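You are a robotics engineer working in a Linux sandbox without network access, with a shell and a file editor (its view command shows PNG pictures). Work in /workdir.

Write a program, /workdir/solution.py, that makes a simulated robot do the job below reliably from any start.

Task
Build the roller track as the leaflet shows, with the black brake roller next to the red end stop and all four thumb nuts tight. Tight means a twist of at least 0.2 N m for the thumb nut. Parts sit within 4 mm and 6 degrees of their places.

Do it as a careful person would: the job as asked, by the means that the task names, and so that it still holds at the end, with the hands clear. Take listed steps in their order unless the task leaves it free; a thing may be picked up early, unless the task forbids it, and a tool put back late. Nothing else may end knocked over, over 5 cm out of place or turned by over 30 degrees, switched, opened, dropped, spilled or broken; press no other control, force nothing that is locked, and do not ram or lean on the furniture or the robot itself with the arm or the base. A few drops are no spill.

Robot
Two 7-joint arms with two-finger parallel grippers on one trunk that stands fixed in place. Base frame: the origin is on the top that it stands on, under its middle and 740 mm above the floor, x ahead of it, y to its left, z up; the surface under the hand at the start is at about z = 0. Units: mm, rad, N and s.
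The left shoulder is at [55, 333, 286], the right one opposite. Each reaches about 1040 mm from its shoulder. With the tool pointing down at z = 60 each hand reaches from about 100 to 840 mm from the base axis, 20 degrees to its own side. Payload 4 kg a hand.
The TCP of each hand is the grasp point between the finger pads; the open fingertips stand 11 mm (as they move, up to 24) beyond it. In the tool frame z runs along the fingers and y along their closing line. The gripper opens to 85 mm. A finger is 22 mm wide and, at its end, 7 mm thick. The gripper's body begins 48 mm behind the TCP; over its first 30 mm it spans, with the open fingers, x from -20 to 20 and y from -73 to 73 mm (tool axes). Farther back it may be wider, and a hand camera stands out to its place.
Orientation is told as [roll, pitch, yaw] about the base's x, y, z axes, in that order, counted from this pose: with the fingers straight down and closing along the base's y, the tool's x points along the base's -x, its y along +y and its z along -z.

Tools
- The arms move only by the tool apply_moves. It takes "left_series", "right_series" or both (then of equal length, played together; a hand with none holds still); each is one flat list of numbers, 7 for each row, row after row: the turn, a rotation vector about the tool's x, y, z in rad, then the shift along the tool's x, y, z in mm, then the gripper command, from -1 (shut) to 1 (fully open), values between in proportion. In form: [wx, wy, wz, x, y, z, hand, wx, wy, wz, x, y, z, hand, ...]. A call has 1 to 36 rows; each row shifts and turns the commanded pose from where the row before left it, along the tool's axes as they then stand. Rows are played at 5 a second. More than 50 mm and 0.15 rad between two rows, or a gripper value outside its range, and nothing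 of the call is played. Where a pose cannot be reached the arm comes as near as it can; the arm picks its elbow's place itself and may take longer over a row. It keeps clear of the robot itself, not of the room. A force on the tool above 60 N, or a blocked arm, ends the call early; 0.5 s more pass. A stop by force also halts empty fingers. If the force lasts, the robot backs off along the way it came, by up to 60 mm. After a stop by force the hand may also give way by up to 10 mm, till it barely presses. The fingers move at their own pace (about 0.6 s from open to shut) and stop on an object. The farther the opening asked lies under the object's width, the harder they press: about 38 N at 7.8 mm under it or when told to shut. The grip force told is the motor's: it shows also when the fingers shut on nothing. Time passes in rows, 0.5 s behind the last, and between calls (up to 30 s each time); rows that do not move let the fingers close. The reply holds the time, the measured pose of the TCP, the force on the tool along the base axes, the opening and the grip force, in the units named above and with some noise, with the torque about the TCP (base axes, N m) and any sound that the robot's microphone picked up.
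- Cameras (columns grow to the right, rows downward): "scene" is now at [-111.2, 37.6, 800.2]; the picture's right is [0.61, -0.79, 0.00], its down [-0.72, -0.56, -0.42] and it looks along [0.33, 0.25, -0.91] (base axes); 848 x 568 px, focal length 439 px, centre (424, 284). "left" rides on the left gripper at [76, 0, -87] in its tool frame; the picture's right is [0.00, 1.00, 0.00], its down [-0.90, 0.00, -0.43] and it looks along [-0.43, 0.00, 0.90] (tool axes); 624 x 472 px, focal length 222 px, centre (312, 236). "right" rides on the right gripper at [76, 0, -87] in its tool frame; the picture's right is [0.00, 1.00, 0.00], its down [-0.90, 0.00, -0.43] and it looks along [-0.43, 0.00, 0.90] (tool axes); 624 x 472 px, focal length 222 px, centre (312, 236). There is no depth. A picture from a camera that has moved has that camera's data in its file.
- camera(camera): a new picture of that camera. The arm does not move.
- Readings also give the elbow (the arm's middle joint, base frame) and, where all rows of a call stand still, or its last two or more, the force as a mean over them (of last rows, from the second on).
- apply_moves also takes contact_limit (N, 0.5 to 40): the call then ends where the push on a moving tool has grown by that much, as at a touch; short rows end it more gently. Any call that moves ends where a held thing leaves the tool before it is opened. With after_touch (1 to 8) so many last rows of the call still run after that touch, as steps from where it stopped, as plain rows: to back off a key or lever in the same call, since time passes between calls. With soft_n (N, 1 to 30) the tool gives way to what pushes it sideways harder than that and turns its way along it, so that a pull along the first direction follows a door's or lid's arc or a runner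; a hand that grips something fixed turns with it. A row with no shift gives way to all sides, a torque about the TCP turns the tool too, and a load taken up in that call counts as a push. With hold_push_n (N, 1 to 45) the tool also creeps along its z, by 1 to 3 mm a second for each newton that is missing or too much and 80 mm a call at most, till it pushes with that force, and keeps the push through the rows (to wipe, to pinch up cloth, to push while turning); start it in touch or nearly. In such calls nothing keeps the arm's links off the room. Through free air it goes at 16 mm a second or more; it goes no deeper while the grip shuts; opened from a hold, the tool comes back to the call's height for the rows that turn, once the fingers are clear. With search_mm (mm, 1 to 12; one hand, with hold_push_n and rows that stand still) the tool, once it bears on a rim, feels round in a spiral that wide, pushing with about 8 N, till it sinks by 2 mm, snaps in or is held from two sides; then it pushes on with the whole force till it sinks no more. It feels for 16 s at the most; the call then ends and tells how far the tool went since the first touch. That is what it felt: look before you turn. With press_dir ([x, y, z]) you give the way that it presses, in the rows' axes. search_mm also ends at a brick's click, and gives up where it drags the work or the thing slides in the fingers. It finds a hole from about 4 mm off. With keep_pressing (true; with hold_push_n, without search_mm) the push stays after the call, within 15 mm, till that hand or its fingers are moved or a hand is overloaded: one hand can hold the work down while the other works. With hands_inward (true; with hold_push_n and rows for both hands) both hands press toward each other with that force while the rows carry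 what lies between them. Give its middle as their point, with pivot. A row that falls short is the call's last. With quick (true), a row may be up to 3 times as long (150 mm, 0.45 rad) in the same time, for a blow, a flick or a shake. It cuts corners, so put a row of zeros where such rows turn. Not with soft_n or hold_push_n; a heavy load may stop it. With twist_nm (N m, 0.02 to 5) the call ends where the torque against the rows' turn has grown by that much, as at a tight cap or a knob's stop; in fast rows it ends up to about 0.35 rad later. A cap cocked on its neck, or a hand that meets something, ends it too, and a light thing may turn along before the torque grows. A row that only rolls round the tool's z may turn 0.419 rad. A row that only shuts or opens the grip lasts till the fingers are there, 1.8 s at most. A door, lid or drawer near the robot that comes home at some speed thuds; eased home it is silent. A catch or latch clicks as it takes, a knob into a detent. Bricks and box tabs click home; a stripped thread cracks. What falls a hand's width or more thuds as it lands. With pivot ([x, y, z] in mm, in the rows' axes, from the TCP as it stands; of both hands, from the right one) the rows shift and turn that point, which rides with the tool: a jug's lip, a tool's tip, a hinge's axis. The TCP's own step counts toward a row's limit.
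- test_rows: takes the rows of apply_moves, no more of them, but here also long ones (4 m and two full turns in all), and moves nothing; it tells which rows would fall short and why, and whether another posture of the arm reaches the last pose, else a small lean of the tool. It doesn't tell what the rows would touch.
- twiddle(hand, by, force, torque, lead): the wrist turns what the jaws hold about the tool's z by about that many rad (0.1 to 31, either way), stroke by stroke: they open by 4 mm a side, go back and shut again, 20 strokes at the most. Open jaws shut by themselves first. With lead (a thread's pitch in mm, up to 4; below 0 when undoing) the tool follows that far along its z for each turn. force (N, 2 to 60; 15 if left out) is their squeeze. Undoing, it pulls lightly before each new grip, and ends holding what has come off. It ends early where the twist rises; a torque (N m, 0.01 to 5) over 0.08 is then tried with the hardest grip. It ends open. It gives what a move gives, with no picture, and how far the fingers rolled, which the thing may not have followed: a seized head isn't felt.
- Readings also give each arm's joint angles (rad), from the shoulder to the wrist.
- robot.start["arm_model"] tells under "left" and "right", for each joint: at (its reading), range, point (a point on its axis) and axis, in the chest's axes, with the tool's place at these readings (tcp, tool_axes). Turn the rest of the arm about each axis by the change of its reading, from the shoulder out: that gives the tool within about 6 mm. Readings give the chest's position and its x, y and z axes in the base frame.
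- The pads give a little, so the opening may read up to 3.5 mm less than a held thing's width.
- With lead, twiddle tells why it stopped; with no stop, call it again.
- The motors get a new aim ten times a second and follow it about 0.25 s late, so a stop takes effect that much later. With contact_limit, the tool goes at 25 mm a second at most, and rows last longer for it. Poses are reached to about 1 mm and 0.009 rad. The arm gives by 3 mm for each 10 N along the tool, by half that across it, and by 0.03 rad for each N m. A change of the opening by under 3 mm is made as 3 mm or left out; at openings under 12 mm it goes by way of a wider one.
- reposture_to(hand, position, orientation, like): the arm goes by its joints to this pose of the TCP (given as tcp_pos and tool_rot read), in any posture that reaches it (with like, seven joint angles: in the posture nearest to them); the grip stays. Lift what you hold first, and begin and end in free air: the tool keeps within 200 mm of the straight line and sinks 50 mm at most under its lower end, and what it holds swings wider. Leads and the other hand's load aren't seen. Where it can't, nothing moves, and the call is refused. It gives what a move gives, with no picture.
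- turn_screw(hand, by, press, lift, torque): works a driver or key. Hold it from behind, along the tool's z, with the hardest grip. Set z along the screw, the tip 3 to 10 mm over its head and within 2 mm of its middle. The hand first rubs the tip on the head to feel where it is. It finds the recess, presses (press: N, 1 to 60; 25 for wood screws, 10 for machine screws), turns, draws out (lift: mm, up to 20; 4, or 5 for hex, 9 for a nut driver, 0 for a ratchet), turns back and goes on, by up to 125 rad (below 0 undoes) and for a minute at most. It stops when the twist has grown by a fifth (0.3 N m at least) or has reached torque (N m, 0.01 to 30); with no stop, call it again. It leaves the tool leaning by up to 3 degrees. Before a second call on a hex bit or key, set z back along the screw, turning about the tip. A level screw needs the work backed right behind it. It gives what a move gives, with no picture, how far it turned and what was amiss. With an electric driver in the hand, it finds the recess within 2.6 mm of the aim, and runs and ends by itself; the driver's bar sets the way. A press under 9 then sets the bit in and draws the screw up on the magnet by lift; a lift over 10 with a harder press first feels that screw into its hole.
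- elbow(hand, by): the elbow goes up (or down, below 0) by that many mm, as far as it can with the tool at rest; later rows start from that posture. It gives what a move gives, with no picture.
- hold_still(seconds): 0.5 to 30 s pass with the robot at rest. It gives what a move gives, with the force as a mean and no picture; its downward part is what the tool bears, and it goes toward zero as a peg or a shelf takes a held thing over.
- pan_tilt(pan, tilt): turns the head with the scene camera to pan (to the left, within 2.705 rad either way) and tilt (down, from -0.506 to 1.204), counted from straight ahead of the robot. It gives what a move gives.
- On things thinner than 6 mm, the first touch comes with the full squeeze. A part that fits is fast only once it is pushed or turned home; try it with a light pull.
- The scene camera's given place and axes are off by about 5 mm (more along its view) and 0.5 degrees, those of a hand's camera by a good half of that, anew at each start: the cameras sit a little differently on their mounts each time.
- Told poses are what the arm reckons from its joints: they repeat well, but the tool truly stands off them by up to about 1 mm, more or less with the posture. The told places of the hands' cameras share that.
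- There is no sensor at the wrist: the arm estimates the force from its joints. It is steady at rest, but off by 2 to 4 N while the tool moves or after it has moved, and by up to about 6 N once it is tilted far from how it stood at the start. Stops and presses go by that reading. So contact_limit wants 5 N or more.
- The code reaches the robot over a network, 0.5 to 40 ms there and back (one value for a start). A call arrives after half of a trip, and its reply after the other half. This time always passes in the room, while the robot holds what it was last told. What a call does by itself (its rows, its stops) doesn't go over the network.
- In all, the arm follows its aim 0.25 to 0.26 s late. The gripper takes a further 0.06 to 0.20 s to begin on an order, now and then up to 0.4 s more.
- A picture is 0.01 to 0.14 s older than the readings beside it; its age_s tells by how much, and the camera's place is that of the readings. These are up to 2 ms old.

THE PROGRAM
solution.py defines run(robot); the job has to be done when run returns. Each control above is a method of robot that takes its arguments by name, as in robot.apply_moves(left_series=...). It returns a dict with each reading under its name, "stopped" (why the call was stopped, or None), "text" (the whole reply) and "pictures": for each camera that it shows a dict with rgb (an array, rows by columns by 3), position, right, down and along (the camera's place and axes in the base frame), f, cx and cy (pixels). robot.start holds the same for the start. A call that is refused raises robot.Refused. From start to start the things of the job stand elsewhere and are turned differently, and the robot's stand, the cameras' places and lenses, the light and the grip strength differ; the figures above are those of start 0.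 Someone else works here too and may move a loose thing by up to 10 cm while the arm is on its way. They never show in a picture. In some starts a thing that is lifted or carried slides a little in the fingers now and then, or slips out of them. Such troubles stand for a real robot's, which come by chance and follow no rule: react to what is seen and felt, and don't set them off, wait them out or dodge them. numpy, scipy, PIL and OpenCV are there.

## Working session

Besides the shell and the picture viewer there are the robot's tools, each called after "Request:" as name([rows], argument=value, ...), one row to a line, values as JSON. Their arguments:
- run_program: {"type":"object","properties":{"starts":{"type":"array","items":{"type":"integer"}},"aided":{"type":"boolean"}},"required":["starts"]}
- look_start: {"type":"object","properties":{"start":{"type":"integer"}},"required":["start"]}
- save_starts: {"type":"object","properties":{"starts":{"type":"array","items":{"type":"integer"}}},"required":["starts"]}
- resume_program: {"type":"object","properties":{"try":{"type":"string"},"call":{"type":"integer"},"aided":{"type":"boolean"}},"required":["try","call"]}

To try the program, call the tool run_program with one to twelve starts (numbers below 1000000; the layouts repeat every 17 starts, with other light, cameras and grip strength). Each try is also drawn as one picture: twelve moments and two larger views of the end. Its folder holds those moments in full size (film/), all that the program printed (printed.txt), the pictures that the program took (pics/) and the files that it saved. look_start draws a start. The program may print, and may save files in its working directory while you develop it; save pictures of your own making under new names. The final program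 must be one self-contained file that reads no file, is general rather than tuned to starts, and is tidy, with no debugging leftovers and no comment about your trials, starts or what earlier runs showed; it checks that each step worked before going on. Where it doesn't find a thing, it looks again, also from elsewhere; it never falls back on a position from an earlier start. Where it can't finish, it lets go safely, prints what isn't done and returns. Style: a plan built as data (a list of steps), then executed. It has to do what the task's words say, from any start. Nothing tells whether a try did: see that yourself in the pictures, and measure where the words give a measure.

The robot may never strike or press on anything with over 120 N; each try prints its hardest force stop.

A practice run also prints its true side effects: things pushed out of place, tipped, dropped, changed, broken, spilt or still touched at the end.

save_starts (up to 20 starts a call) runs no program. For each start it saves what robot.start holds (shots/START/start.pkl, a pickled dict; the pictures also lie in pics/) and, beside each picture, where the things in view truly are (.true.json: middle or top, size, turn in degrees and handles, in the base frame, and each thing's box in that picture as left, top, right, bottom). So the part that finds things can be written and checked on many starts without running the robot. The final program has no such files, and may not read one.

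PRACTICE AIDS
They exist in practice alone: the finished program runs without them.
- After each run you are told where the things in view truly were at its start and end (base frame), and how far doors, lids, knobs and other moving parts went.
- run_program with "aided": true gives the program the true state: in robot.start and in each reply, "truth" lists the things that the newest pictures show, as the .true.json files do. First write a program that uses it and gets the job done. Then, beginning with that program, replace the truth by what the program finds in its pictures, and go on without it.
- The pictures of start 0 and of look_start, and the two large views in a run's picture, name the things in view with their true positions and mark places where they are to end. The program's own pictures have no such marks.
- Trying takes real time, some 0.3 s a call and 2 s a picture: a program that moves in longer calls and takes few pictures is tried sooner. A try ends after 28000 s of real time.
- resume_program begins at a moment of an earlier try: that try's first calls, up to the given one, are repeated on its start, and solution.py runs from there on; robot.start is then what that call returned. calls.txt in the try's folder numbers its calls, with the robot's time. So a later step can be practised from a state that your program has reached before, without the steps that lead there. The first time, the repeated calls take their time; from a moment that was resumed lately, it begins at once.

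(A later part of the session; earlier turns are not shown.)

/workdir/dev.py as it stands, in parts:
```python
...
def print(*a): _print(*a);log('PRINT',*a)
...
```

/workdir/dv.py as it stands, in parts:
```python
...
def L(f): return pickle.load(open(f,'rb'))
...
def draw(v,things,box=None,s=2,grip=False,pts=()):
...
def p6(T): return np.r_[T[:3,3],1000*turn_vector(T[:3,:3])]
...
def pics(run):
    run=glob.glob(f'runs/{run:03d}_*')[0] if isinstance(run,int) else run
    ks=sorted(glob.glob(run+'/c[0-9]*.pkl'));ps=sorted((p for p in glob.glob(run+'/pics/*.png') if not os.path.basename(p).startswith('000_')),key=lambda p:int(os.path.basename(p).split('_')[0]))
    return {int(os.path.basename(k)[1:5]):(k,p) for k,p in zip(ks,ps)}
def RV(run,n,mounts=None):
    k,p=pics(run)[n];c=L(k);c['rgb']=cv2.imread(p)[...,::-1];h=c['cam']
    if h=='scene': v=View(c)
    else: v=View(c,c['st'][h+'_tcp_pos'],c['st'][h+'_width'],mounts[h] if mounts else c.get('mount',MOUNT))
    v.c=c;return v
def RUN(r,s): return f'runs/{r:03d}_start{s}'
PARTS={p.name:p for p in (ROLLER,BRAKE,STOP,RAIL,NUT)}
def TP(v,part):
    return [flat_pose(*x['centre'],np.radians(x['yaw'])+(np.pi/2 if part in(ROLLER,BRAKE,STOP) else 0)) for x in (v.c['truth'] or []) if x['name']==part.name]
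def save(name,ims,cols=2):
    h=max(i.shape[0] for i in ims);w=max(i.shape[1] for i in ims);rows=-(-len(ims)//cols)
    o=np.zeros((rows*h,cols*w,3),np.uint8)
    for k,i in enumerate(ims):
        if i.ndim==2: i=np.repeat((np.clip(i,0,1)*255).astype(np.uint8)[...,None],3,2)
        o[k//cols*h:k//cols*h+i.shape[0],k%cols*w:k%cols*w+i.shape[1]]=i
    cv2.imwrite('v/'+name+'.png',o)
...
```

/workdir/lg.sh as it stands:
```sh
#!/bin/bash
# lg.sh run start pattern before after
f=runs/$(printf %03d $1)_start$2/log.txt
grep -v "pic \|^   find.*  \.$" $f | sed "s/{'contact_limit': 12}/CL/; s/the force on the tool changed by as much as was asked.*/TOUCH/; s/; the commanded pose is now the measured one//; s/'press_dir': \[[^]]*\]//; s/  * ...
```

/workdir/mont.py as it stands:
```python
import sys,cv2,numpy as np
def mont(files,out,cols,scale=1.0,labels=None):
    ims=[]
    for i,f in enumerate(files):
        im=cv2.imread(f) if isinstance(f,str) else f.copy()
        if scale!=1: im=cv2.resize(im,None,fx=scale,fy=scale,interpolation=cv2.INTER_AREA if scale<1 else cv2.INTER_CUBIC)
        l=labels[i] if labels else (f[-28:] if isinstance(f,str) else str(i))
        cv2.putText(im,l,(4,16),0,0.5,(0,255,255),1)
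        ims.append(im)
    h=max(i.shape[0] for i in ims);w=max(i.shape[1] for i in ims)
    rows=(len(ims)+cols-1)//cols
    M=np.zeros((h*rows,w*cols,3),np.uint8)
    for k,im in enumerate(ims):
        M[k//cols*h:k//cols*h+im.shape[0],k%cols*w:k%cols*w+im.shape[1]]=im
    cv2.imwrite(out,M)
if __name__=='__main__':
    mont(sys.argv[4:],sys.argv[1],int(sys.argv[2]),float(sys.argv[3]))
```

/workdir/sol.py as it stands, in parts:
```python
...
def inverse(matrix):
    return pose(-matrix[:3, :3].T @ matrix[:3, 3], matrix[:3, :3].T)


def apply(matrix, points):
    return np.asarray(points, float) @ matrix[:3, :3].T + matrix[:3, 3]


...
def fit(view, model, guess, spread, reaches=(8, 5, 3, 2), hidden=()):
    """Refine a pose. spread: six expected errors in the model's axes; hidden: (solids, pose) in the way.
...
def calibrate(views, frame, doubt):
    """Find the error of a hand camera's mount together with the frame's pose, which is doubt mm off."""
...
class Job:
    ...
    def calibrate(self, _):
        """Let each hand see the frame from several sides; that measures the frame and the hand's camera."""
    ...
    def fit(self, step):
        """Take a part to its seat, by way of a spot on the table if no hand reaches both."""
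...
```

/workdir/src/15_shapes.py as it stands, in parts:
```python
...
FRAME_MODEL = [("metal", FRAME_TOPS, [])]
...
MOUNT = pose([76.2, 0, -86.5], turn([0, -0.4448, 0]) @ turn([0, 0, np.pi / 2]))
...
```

View /workdir/v/a.png

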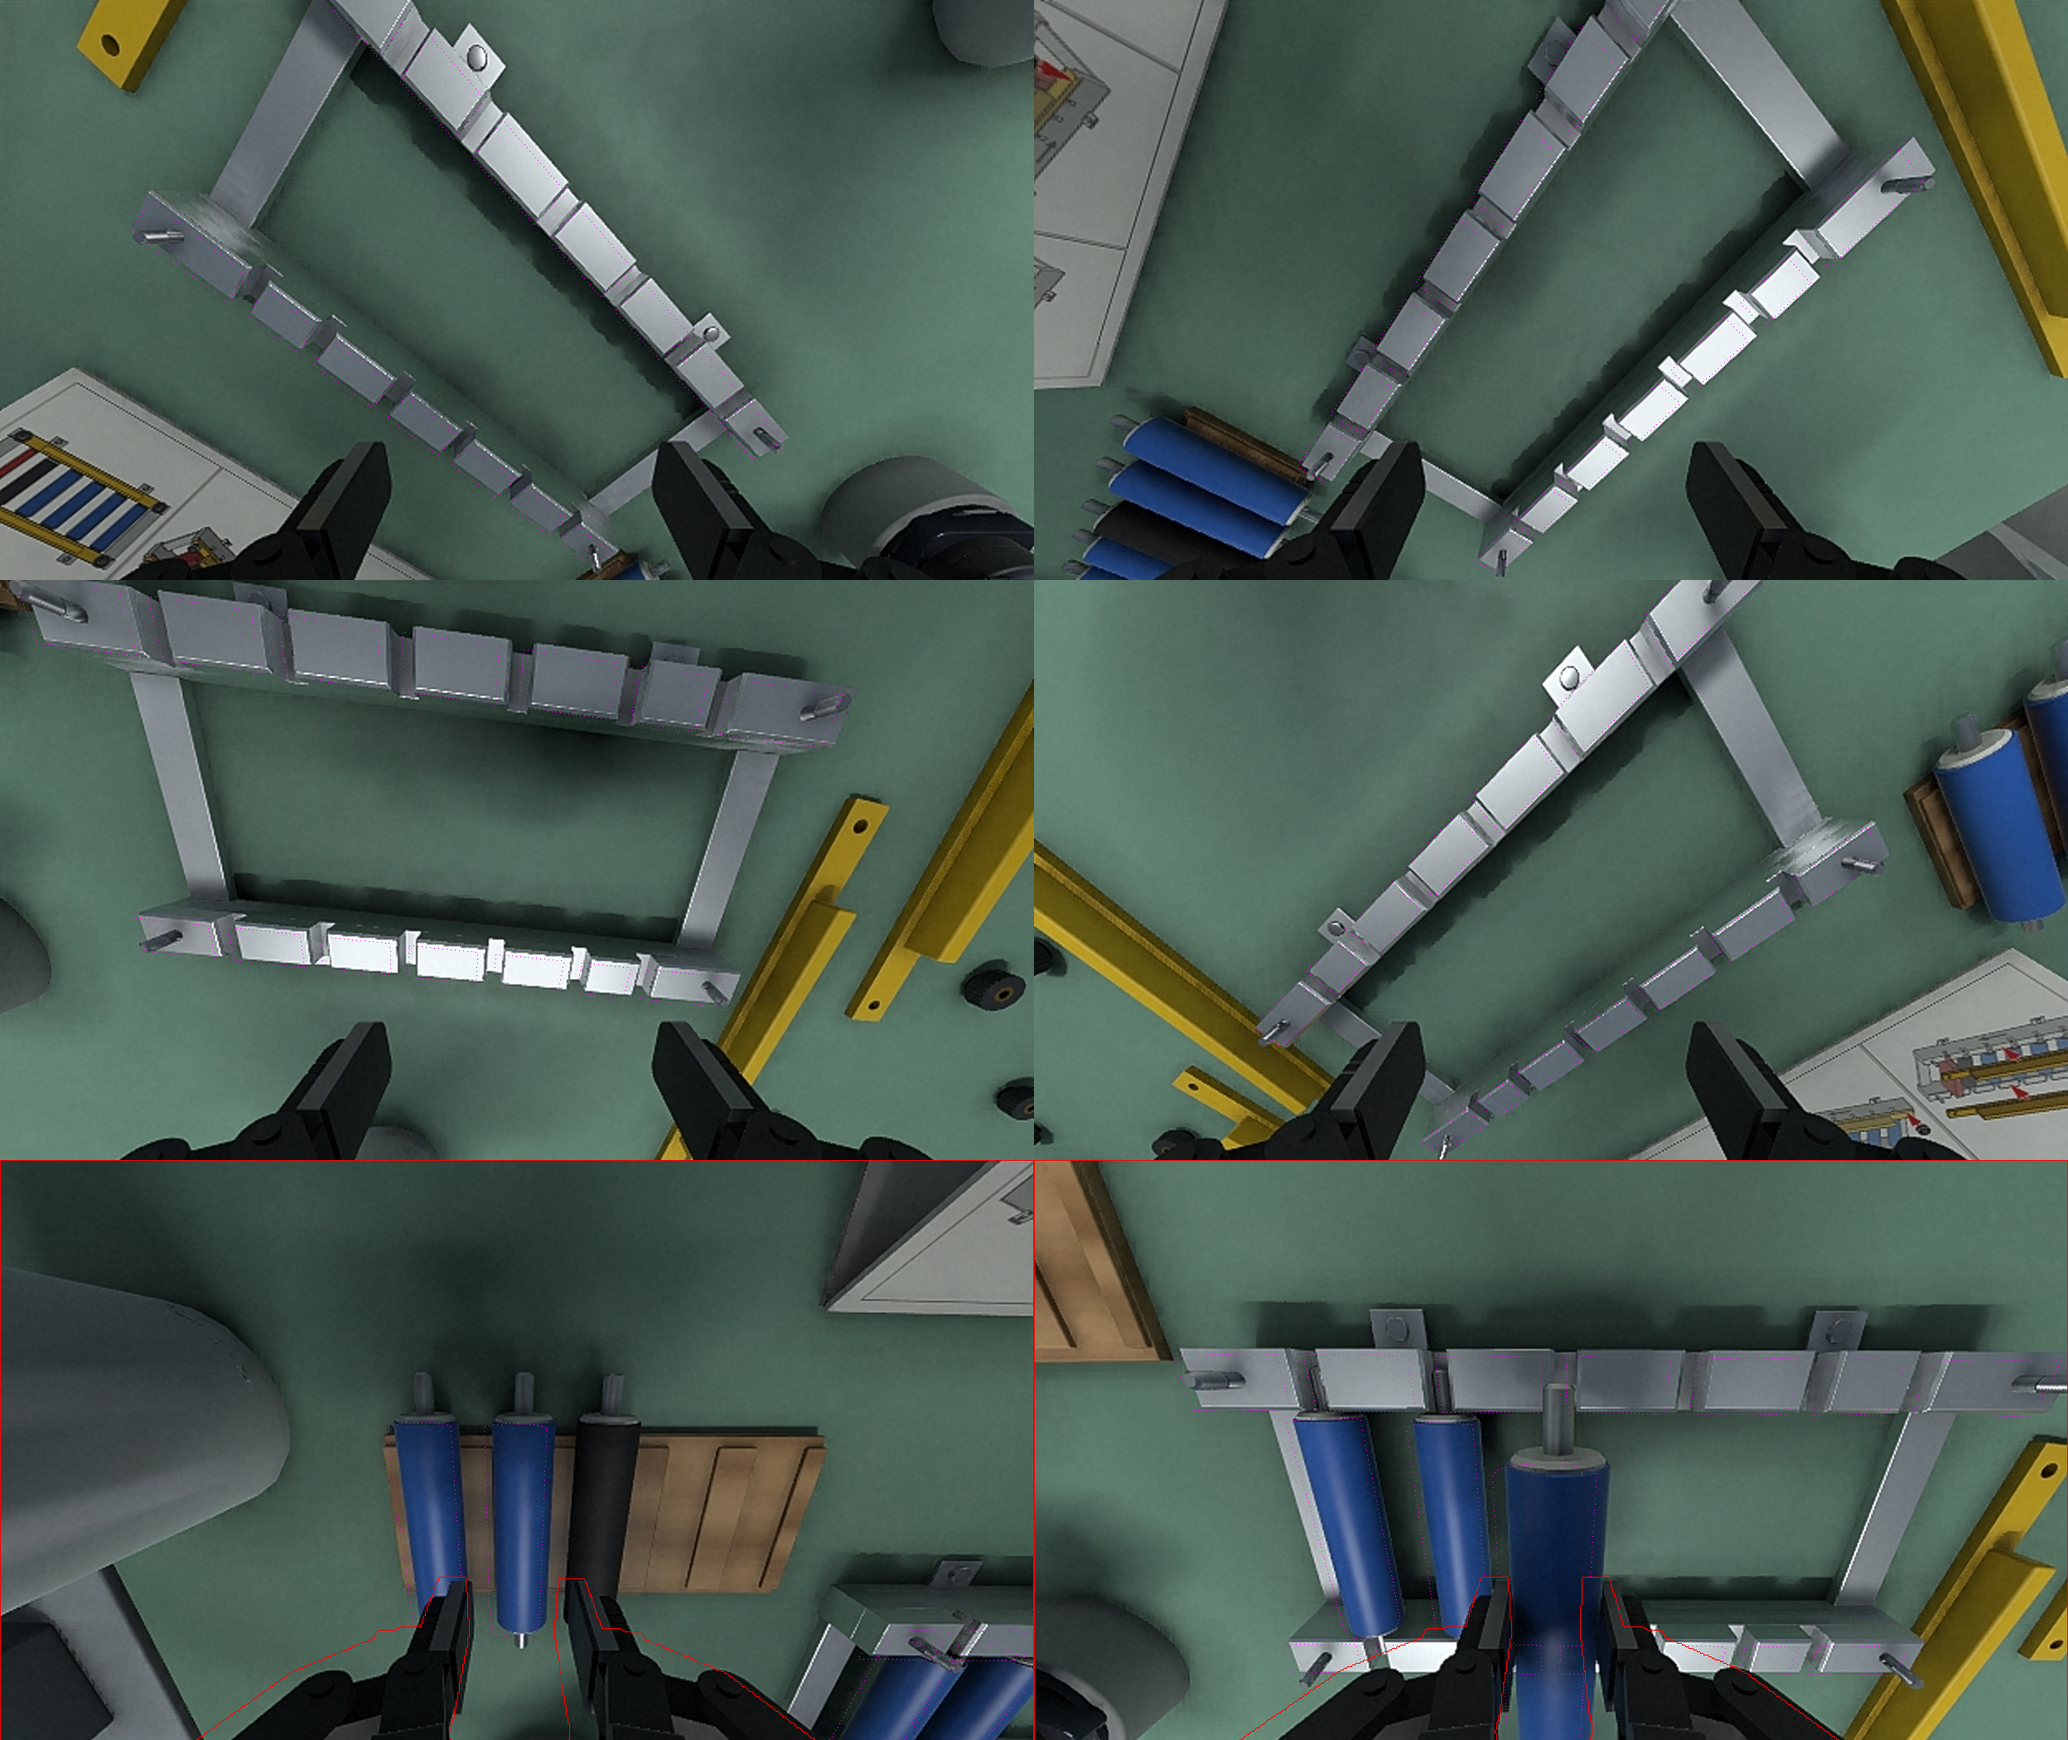

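```bash
cd /workdir && cat > a1.py <<'E'
from dv import *
def cviews(run):
    S=L(run+'/s02.pkl');V={'left':[],'right':[]}
    for n in pics(run):
        if n<=S['call']:
            v=RV(run,n,dict(left=MOUNT,right=MOUNT))
            if v.tool is not None: V[v.c['cam']].append(v)
    return L(run+'/s01.pkl')['frame'],S,V
if __name__=='__main__':
  for s in (15,14):
    run=RUN(13,s);f0,S,V=cviews(run);print(p6(f0),p6(S['frame']))
    for h in V:
        e,f,sh=calibrate(V[h],f0,20);print(h,p6(e),p6(f),sh)
        e,f,sh=calibrate(V[h],S['frame'],5);print(h,p6(e),p6(f),sh)
        for v in V[h]:
            P,s=fit(v,FRAME_MODEL,f0,[20,20,5,.006,.006,.1],(10,8,5,3,2,2));print('   ',p6(inverse(S['frame'])@P),s)
E
python3 a1.py
```

```text
[ 300.   -152.      0.      0.      0.   -802.85] [ 307.1  -157.86   -0.05    0.      0.   -781.67]
left [ 1.27 -2.43  6.91  0.38 -0.76 -1.49] [ 299.94 -150.79   -0.03    0.      0.   -785.13] 0.5504024530471445
left [ 1.29 -2.38  6.91  0.7  -0.74 -1.5 ] [ 307.34 -158.17   -0.07    0.      0.   -785.24] 0.7703330751355538
    [-8.28  0.27  7.41  0.36 -0.44 -5.82] 0.4929328621908127
    [-8.48 -3.13  6.52 -0.51  0.75 -4.76] 0.521497919556172
    [-10.21   0.72   6.51   1.94   1.32  -4.75] 0.5667808219178082
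    [-0.85  2.98  6.72  0.51 -0.88 -3.57] 0.8109517601043025
right [ 0.98  0.89  2.06 -2.77  6.01 -6.36] [ 303.39 -154.14    0.01    0.      0.   -779.07] 0.5300705101617587
right [-2.01  2.99  3.53 -0.23  3.32 -0.07] [ 307.93 -158.4    -0.05    0.      0.   -785.86] 0.7309917355371901
    [-7.48 -2.21  0.18 -8.26  0.84 -5.5 ] 0.47750865051903113
    [-5.59  1.32  1.03  4.38  4.27 -5.71] 0.5898778359511344
    [-8.63  4.79  2.01  2.29  2.05 -5.73] 0.5261669024045261
    [-2.75 -2.19  2.   -0.78 -2.2  -6.57] 0.7615780445969125
[ 308.   -160.      0.      0.      0.   -767.94] [ 307.35 -158.32   -0.04    0.      0.   -783.84]
left [ 0.85  1.19 -3.51  9.12 -2.    2.85] [ 307.35 -158.32   -0.05    0.     -0.   -783.73] 0.7284741690028034
left [ 0.85  1.16 -3.48  9.09 -2.01  2.78] [ 307.34 -158.32   -0.09    0.     -0.   -783.66] 0.7316780136163397
    [ 1.74  1.17 -3.06  2.96 -3.31  2.59] 0.7262773722627737
    [-0.23  3.47 -2.2   8.29 -0.75  3.68] 0.6246418338108882
    [-2.2  -1.37 -3.22 -5.63  3.    3.66] 0.7358156028368794
    [-0.42 -3.42 -2.57 -4.42  0.36  3.61] 0.7827298050139275
right [ 3.49 -0.57 -3.6  -2.81 -2.03 -0.6 ] [ 307.42 -158.31    0.02    0.     -0.   -783.93] 0.7334745762711864
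right [ 3.48 -0.59 -3.57 -2.81 -2.01 -0.59] [ 307.42 -158.31   -0.02    0.     -0.   -783.92] 0.7334745762711864
    [ 2.28  2.43 -3.45 -2.3  -0.72 -0.07] 0.7205882352941176
    [-3.12  0.52 -3.56 -1.86 -2.61  1.21] 0.7478559176672385
    [-2.93 -1.7  -2.96  1.84 -1.57  0.59] 0.7140804597701149
    [ 2.98 -0.82 -3.08  2.55  1.85 -1.39] 0.7057793345008757
```

```bash
cd /workdir && W=200 ./lg.sh 13 3 "== 8" 0 62
```

```text
== 8 fit guide rail 1 call 132 t=171.3 cpu=15
 find guide rail 0.63 [427.5 -7.8 15.5 85.5 0. ] err [ -2.5 -28.8 -0.5] -0.5 .
 choose right -1.38 [427.5 -7.8 15.5 -94.5 -0. ] lean -0.0 off -30 relay False
 [134 r 13 t=174.8] [430.6 20.5 108.8] w 24.0 0.1 F [0.8 0.4 0.3] Tz 0.28 q [ 0.7 0.7 -0.1 0.6] 
 find guide rail 0.92 [429.3 20.4 16.2 85.5 0. ] err [-0.7 -0.6 0.2] -0.5 .
 choose right -2.54 [429.3 20.4 16.2 -94.5 -0. ] lean -0.0 off -30 relay False
 [137 r 2 t=176.1] [432.1 48.8 108.4] w 24.0 0.1 F [-0.5 -1. 0. ] Tz 0.19 q [ 0.7 0.7 -0.1 0.6] 
 find guide rail 0.94 [429.3 20.3 16.2 85.5 0. ] err [-0.7 -0.7 0.2] -0.5 .
 choose right -2.59 [429.3 20.3 16.2 -94.5 -0. ] lean -0.0 off -30 relay False
 [140 r 2 t=177.4] [432.4 49. 67.1] w 24.0 0.1 F [ 0.6 -0.4 0.9] Tz 0.16 q [ 0.7 0.8 -0.1 0.6] 
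 [141 r 7 t=179.3] CL [432.3 48.7 37.2] w 24.0 0.0 F [-0.2 0.2 0.5] Tz 0.31 q [ 0.7 0.8 -0.1 0.6] 
 [142 r 1 t=180.5] [432.3 48.6 37. ] w 12.0 41.9 F [-0.4 0.1 0.3] Tz 0.31 q [ 0.7 0.8 -0.1 0.6] 
 measure_load [-30. 0. 19.9 -0. 8.5 -0.2] change [0. 0.6 8.5] err [-1.1 -2.5 1.3] 0.4
 [144 r 9 t=182.9] [348.8 98.8 120.4] w 12.0 41.5 F [-0.7 -0.7 0.3] Tz 0.38 q [ 0.9 0.7 -0.1 0.5] 
 measure_load [-27.4 -0.9 27.1 1.5 69.4 8.4] change [-2.6 -7.3 60.9] err [-2. 0.2 -5.5] -0.2
 seat_in [ 0. -0.1 0.1 0. 0. -1.2]
 [146 r 1 t=183.7] [373.8 98. 106.7] w 12.0 41.6 F [-0.2 -1.5 1. ] Tz 0.32 q [ 0.9 0.8 -0.1 0.5] 
 [147 r 3 t=184.8] [372.2 100. 108.8] w 12.0 41.5 F [ 0.7 -0.1 1.1] Tz 0.13 q [ 0.9 0.8 -0.1 0.5] 
 [148 r 3 t=186.0] [373.4 99.1 107.3] w 12.0 42.2 F [-0.2 -0.3 1.3] Tz 0.17 q [ 0.9 0.8 -0.1 0.5] 
 [149 r 3 t=187.1] [373. 99.7 109. ] w 12.0 42.1 F [ 1. -0.4 0.2] Tz 0.33 q [ 0.9 0.8 -0.1 0.5] 
 [150 r 3 t=188.2] [372.8 99.5 108.2] w 12.0 41.7 F [ 0.3 -0.1 1.2] Tz 0.5 q [ 0.9 0.8 -0.1 0.5] 
 [151 r 6 t=190.4] CL [372.9 100.6 85.9] w 12.0 42.1 F [ 0.9 -1.1 0.7] Tz 0.19 q [ 0.9 0.8 -0.1 0.5] stopped in row 6 (right hand): TOUCH
 [152 r 4 t=191.8] {'hold_push_n': 8, } [372.8 100.4 85.9] w 12.0 41.7 F [0.4 0.1 8.1] Tz 0.01 q [ 0.9 0.8 -0.1 0.5] 
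 [153 r 4 t=195.6] {'hold_push_n': 8, , 'search_mm': 4} [371. 99. 80.5] w 12.0 41.6 F [ 1.3 -0.2 -0.3] Tz 0.46 q [ 0.9 0.8 -0.1 0.5] the right tool went since the first touch: [-1.7, -1.0, -5.6] | sto
 [154 r 1 t=196.5] [371. 98.9 80.4] w 24.0 0.1 F [ 0.5 -0.4 -0.5] Tz 0.35 q [ 0.9 0.8 -0.1 0.5] 
 [155 r 2 t=197.4] [370.9 99.2 115.1] w 24.0 0.0 F [ 0.1 0.1 -0.6] Tz 0.25 q [ 0.9 0.7 -0.1 0.5] 
 seat_in [ 0.3 -0. 0.4 0. 0. -1.6]
 seated fit guide rail 1 NONE err [ 0.4 -0.6 -4.1] -0.1
PRINT fit guide rail 1: the guide rail is not in its seat
 [157 r 1 t=198.4] [370.9 99.2 115.4] w 34.0 0.0 F [-0.5 0.6 -0.5] Tz 0.26 q [ 0.9 0.7 -0.1 0.5] 
 [158 r 2 t=199.4] [370.3 99.1 150.5] w 34.0 0.1 F [-0.5 -0.2 -0.6] Tz 0.34 q [ 0.9 0.7 -0.1 0.5] 
 find guide rail 0.70 [370.8 51.4 59.3 89.9 2. ] err [ -1.2 -19.6 -0.7] -0.1 .
 choose right -6.74 [370.8 51.4 59.3 -90.1 -2. ] lean -0.0 off -55 relay False
 [161 r 2 t=200.8] [371.2 106. 117.1] w 24.0 0.1 F [0.6 0.8 0.4] Tz 0.25 q [ 0.8 0.7 -0.1 0.6] 
 find guide rail 0.80 [371.5 97.3 61.9 89.9 -1.6] err [-0.5 26.3 1.9] -0.1 .
 choose right -7.07 [371.5 97.3 61.9 -90.1 1.6] lean -0.0 off -30 relay False
 seat_in [ 0.1 -0.2 0.1 0. 0. -2.1]
 seated fit guide rail 1 NONE err [ 0.4 -0.6 -4.1] -0.1
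 [164 r 1 t=202.0] [371. 127.1 113.2] w 24.0 0.0 F [-0.1 -0.5 2. ] Tz 0.25 q [ 0.9 0.8 -0.1 0.5] 
 [165 r 7 t=203.9] CL [371.3 127.7 81.7] w 24.0 0.0 F [ 1.1 -0.6 1. ] Tz 0.31 q [ 0.9 0.8 -0.1 0.5] 
 [166 r 1 t=205.4] [371.6 127.6 81.4] w 12.0 42.4 F [1.5 0. 0.5] Tz 0.34 q [ 0.9 0.8 -0.1 0.5] 
 measure_load [-30. 0.1 21.1 -0.1 -3.6 1.2] change [ 0. -0.6 -3.6] err [-0.4 26. 2.1] -0.1
 [168 r 5 t=207.0] [347.8 100.6 123.1] w 12.0 41.5 F [ 0.5 1. -0.5] Tz 0.29 q [ 0.9 0.7 -0.1 0.5] 
 measure_load [-30. 0. 22.5 -0. 5.5 2.1] change [-0.1 -1.4 9. ] err [-0.3 26.7 0.5] -0.3
 seat_in [-0.3 -0.1 0. 0. 0. -0.3]
 [170 r 1 t=207.8] [371.8 101.6 104.8] w 12.0 41.5 F [-0.6 0. -0.2] Tz 0.15 q [ 0.9 0.7 -0.1 0.5] 
 [171 r 3 t=209.0] [372.6 100.1 105.7] w 12.0 41.6 F [-0.2 -0.9 1. ] Tz 0.31 q [ 0.9 0.7 -0.1 0.5] 
 [172 r 3 t=210.1] [372.6 100.8 105.4] w 12.0 41.7 F [-1. -0.9 -0.5] Tz 0.38 q [ 0.9 0.7 -0.1 0.5] 
 [173 r 3 t=211.2] [371.7 101.2 105.3] w 12.0 41.6 F [-0.4 -0.3 -0.8] Tz 0.19 q [ 0.9 0.7 -0.1 0.5] 
 [174 r 3 t=212.5] [371.7 100.7 104.6] w 12.0 42.0 F [ 0.7 -0.6 0.5] Tz 0.32 q [ 0.9 0.7 -0.1 0.5] 
 [175 r 6 t=214.4] CL [372.4 100.3 87.2] w 12.0 42.3 F [0.2 0.1 2.5] Tz 0.44 q [ 0.9 0.8 -0.1 0.5] stopped in row 6 (right hand): TOUCH
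 [176 r 4 t=215.8] {'hold_push_n': 8, } [372.5 100.6 87.1] w 12.0 41.3 F [-0.3 -0.5 7.4] Tz 0.46 q [ 0.9 0.8 -0.1 0.5] 
 [177 r 4 t=232.5] {'hold_push_n': 8, , 'search_mm': 4} [371.9 102.1 86.9] w 12.0 41.7 F [ 1.1 -2.1 7.3] Tz 0.44 q [ 0.9 0.8 -0.2 0.5] the right tool went since the first touch: [-0.3, 1.6, -0.2]
 [178 r 5 t=234.0] [347.7 99.5 120.3] w 12.0 42.1 F [-0.1 -0.7 0.5] Tz 0.24 q [ 0.9 0.7 -0.2 0.5] 
 measure_load [-30.4 -0.2 20.4 0.2 -65.3 2. ] change [ 0.4 2.1 -70.8] err [-0.6 26. -1. ] -0.4
 seat_in [ 0. -0.3 -0.3 0. 0. -0.1]
 [180 r 2 t=235.1] [372.1 98.2 100.5] w 12.0 42.0 F [-0.3 -0.7 -0.9] Tz 0.37 q [ 0.8 0.7 -0.2 0.5] 
 [181 r 3 t=236.2] [371.9 99.6 105.3] w 12.0 42.1 F [-0.5 0.1 0.5] Tz 0.27 q [ 0.8 0.7 -0.2 0.6] 
 [182 r 6 t=238.1] CL [371.4 100.2 86.6] w 12.0 41.9 F [-0.8 -0.1 2.8] Tz 0.29 q [ 0.8 0.7 -0.2 0.5] stopped in row 6 (right hand): TOUCH
 [183 r 4 t=239.4] {'hold_push_n': 8, } [371.5 100.3 86.6] w 12.0 41.4 F [-1.5 -1.2 7.1] Tz 0.32 q [ 0.8 0.7 -0.2 0.5] 
 [184 r 4 t=256.2] {'hold_push_n': 8, , 'search_mm': 4} [371. 101.7 86.6] w 12.0 42.2 F [ 0.6 -1.1 8.2] Tz 0.48 q [ 0.8 0.7 -0.2 0.5] the right tool went since the first touch: [-0.6, 1.4, -0.2]
 [185 r 5 t=257.7] [347.9 99.1 119.8] w 12.0 42.0 F [ 0.7 -0.4 0.1] Tz 0.13 q [ 0.8 0.7 -0.2 0.5] 
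 measure_load [ -30.2 -0.2 19.6 0.2 -120. 2.4] change [ -0.2 0.8 -54.8] err [-0.4 26.2 -2.6] -0.5
```

```bash
cd /workdir && cat > a2.py <<'E'
from dv import *
import sys
run=RUN(int(sys.argv[1]),int(sys.argv[2]));part=globals()[sys.argv[3]]
ims=[]
for n in map(int,sys.argv[4:]):
    v=RV(run,n);im=draw(v,[(part.solids,T) for T in TP(v,part)],s=1);cv2.putText(im,str(n),(5,20),0,.7,(255,255,255),2);ims.append(im)
save('a',ims,3)
E
python3 a2.py 13 3 RAIL 139 143 145 156 162 169
```

```text
Traceback (most recent call last):
  File "/workdir/a2.py", line 6, in <module>
    v=RV(run,n);im=draw(v,[(part.solids,T) for T in TP(v,part)],s=1);cv2.putText(im,str(n),(5,20),0,.7,(255,255,255),2);ims.append(im)
  File "/workdir/dv.py", line 26, in RV
    k,p=pics(run)[n];c=L(k);c['rgb']=cv2.imread(p)[...,::-1];h=c['cam']
        ~~~~~~~~~^^^
KeyError: 139
```

View /workdir/v/a.png

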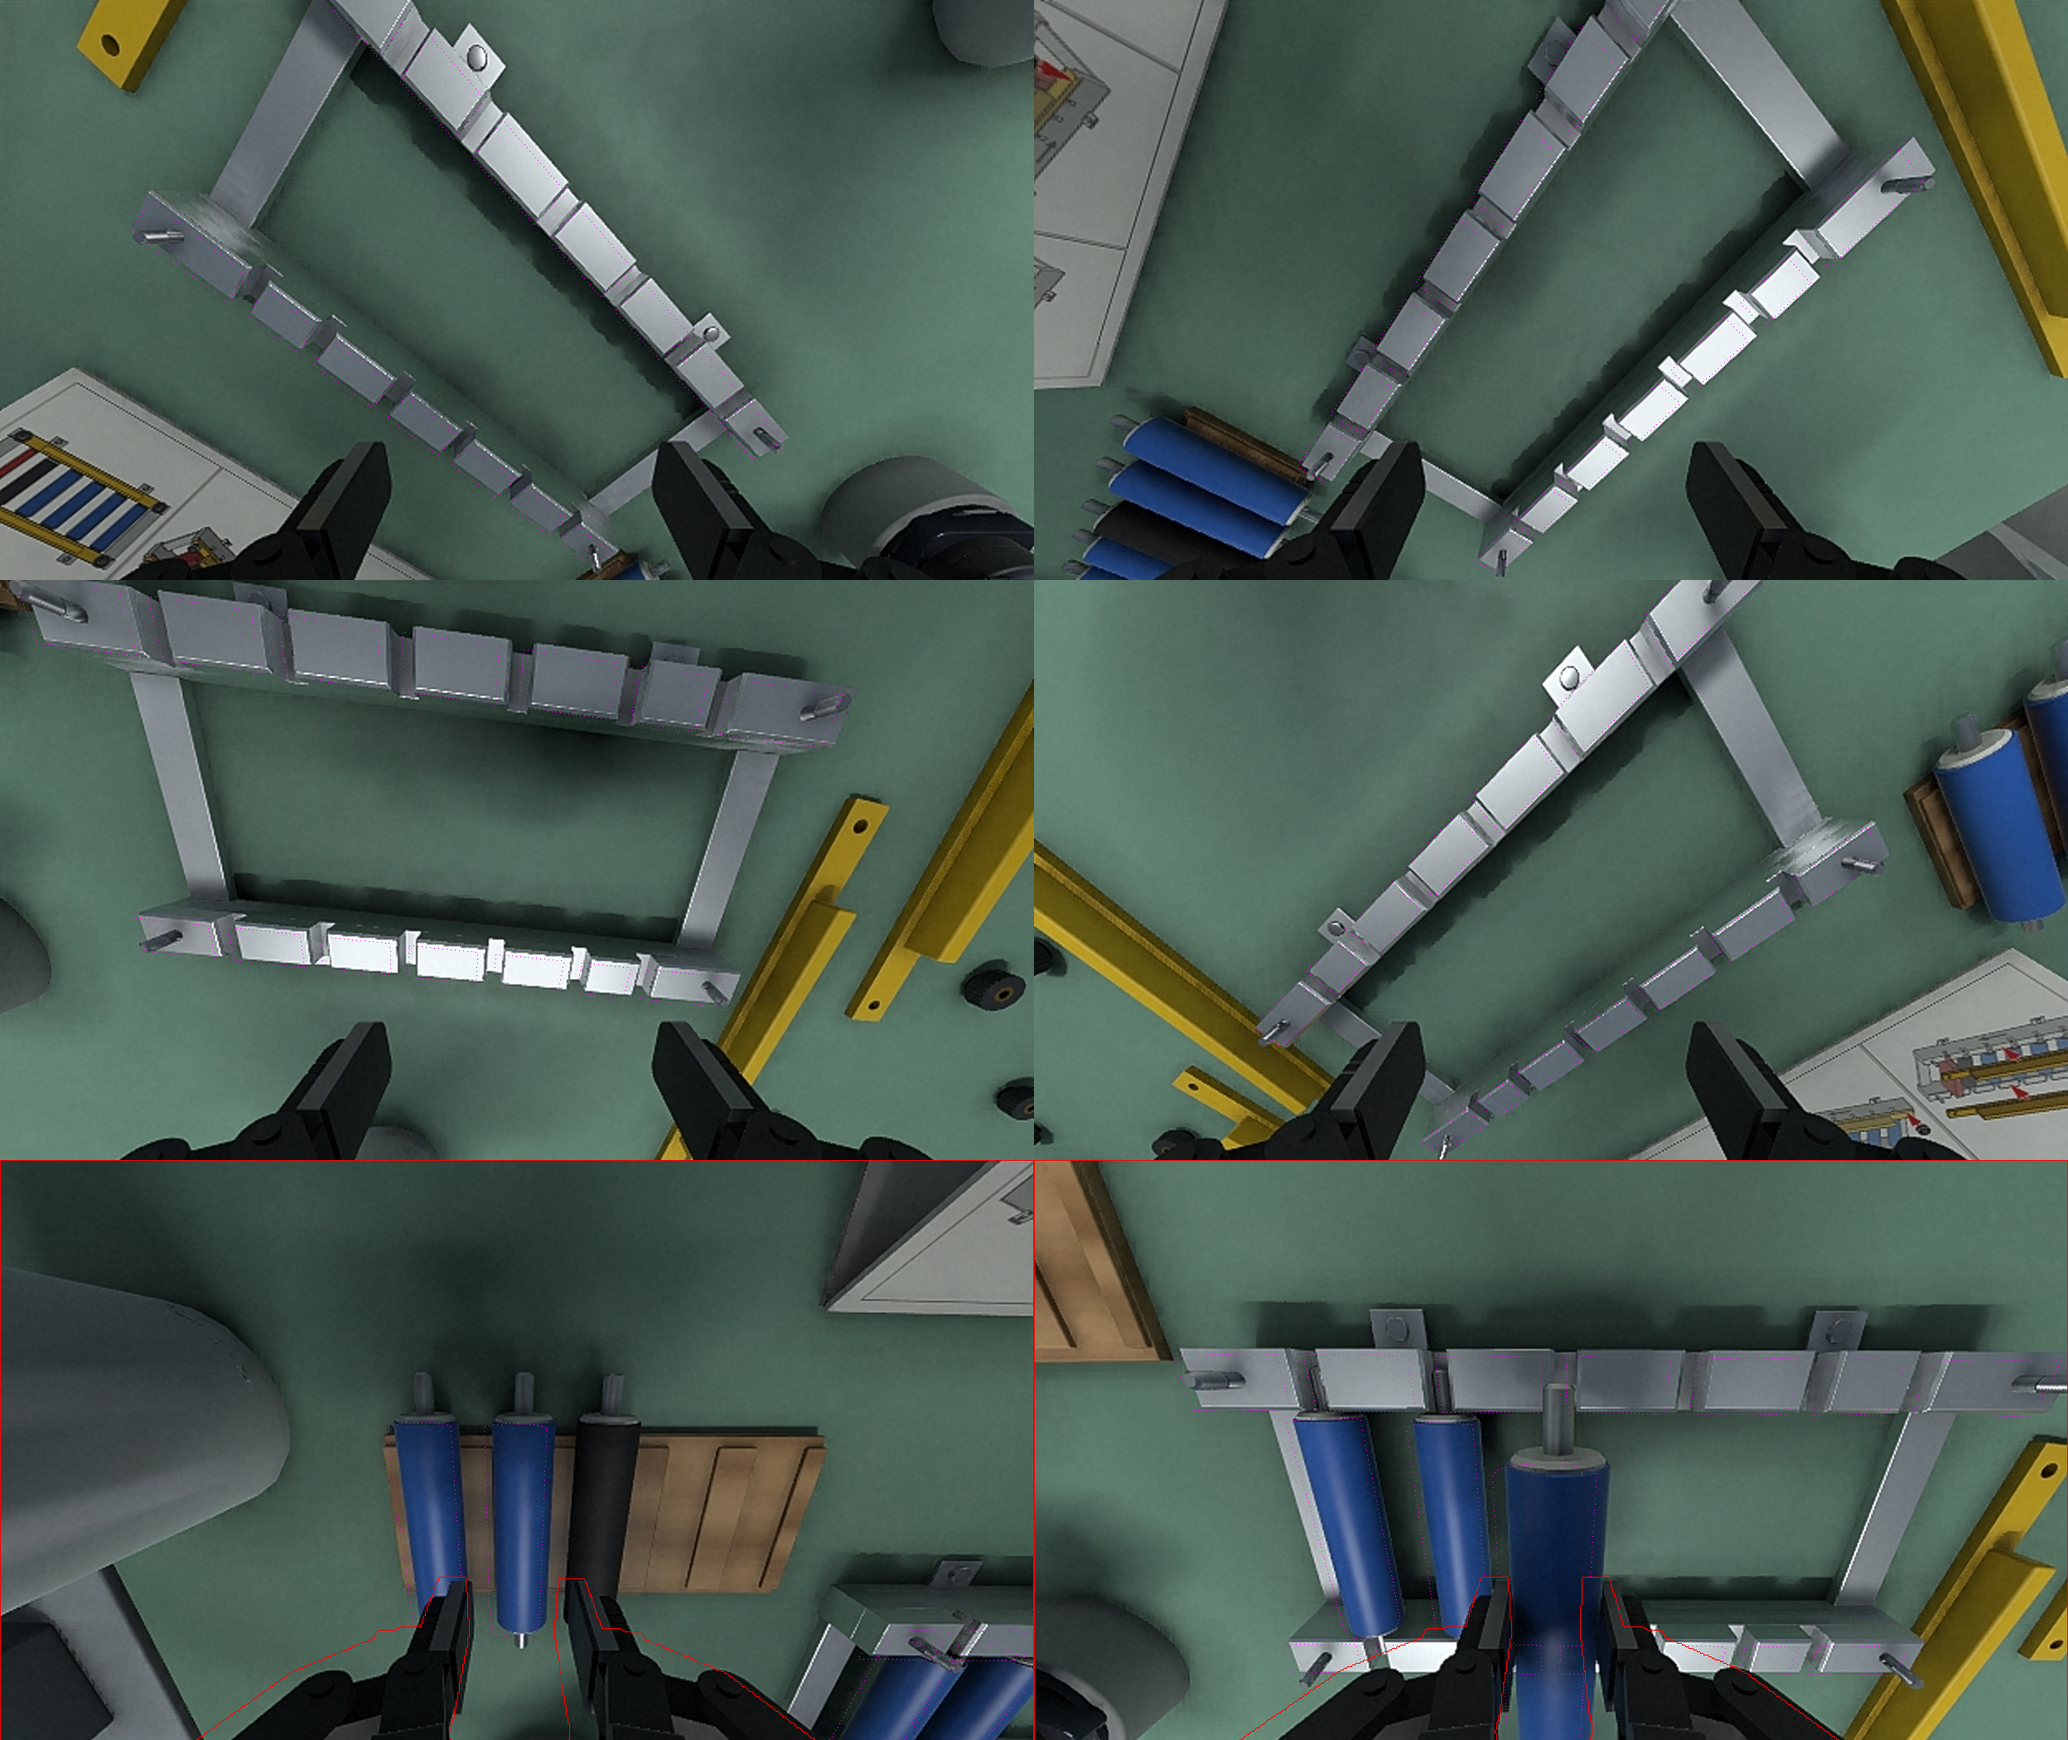

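```bash
cd /workdir && python3 a2.py 13 3 RAIL 138 143 145 156 162 169
```

```text
(no output)
```

View /workdir/v/a.png

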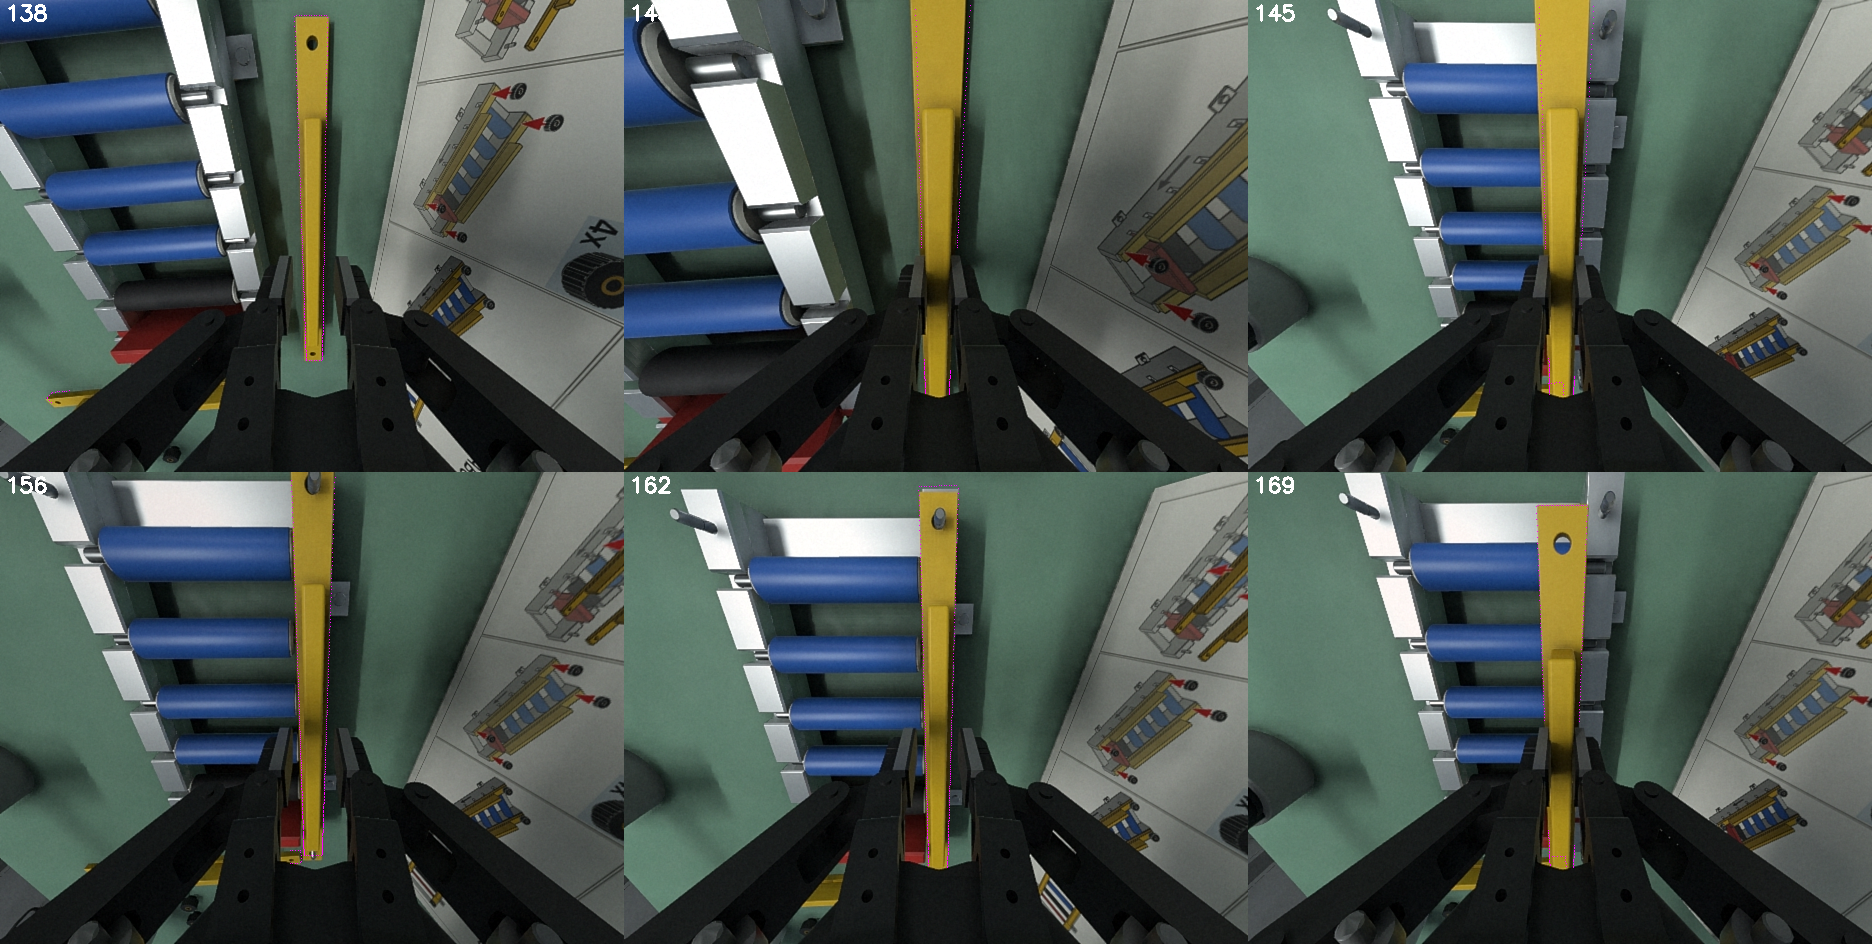

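```bash
cd /workdir && cat > a3.py <<'E'
from dv import *
import sys
for s in (0,1,2,3,4,5,7,8,9,12):
    run=RUN(13,s);P=pics(run);out={}
    for n in P:
        c=L(P[n][0])
        if c['frame'] is None or not c['truth']: continue
        for x in c['truth']:
            if x['name'] in PARTS:
                p=apply(inverse(c['frame']),x['centre'])
                if abs(p[0])<170 and abs(p[1])<80 and p[2]<64:
                    k=(x['name'][:5],int(round(p[0]/25)),int(round(p[1]/60)))
                    o=out.setdefault(k,[])
                    if not o or np.abs(o[-1][1]-p).max()>.8: o.append((n,p,x.get('size')))
    print(s,' | '.join(f"{k[0]} "+' '.join(f"{p[0]:.0f},{p[1]:.1f},{p[2]:.0f}" for n,p,_ in o[-3:]) for k,o in out.items() if k[0]!='thumb'))
print({k[0]:o[0][2] for k,o in out.items()})
E
python3 a3.py
```

```text
0 track -124,0.1,30 | track -74,0.1,30 | track -25,-0.8,30 | track 26,0.3,30 | brake 75,0.3,30
1 track -125,0.5,30 | track -75,0.5,30 | track -24,1.5,30 | track 26,0.5,30 | brake 77,0.5,30 | end s 116,0.5,40 116,-0.5,40 | guide -0,68.5,56 | guide 2,-66.5,56
2 track -125,0.4,30 | track -75,-0.7,30 | track -25,-0.8,30 | track 26,0.1,30 | brake 76,-0.0,30 | end s 116,0.9,40 116,-1.1,40 | guide 1,69.1,56 | guide -1,-68.9,56
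3 track -125,1.5,30 -125,-0.5,30 | track -75,-0.4,30 | track -25,1.6,30 | track 24,0.7,30 | brake 75,0.7,30 | end s 115,-0.2,40 115,-1.2,40 115,-0.2,40 | guide -1,67.6,60 -1,67.6,59 -1,69.6,56 | guide -0,-67.4,56
4 track -124,-0.6,30 | track -74,1.3,30 | track -25,0.2,30 | track 26,0.0,30 | brake 75,-1.1,30 | end s 116,0.8,40 116,-1.2,40 | guide -0,67.1,56 | guide 2,-66.9,56
5 track -125,1.6,30 | track -75,0.6,30 | track -25,0.6,30 | track 25,-0.4,30 | brake 75,-0.4,30 | end s 115,0.6,40 115,-0.4,40 | guide 1,67.6,56 | guide 1,-67.4,56
7 track -124,-0.1,30 -124,-1.1,30 -123,-1.1,30 | track -75,-1.0,30 | track -25,0.1,30 | track 26,1.1,30 | brake 76,0.2,30 | end s 116,0.3,40 | guide 1,69.1,56 | guide 1,-67.9,56
8 track -125,1.9,30 | track -75,0.9,30 | track -25,0.9,30 | track 25,0.9,30 | brake 76,-0.1,30 | end s 116,-0.0,40 116,-1.0,40 | guide -0,68.9,56 | guide 1,-67.1,56
9 track -124,1.3,30 -124,-0.7,30 | track -74,1.2,30 -74,-0.8,30 | track -24,0.0,30 | track 26,-0.1,30 | brake 76,0.8,30 | end s 116,-0.4,40 116,-1.4,40 | guide 2,68.0,56 | guide 1,-69.0,56
12 track -126,1.2,30 | track -76,1.1,30 | track -26,0.1,30 | track 24,-0.0,30 | brake 74,-0.1,30 | end s 114,-0.2,40 114,-1.2,40 | guide -1,67.0,56 | guide -2,-68.0,56
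{'track': [28.0, 28.0, 144.0], 'brake': [28.0, 28.0, 144.0], 'end s': [16.0, 144.0, 52.0], 'guide': [330.0, 21.0, 32.0], 'thumb': [27.0, 27.0, 16.0]}
```

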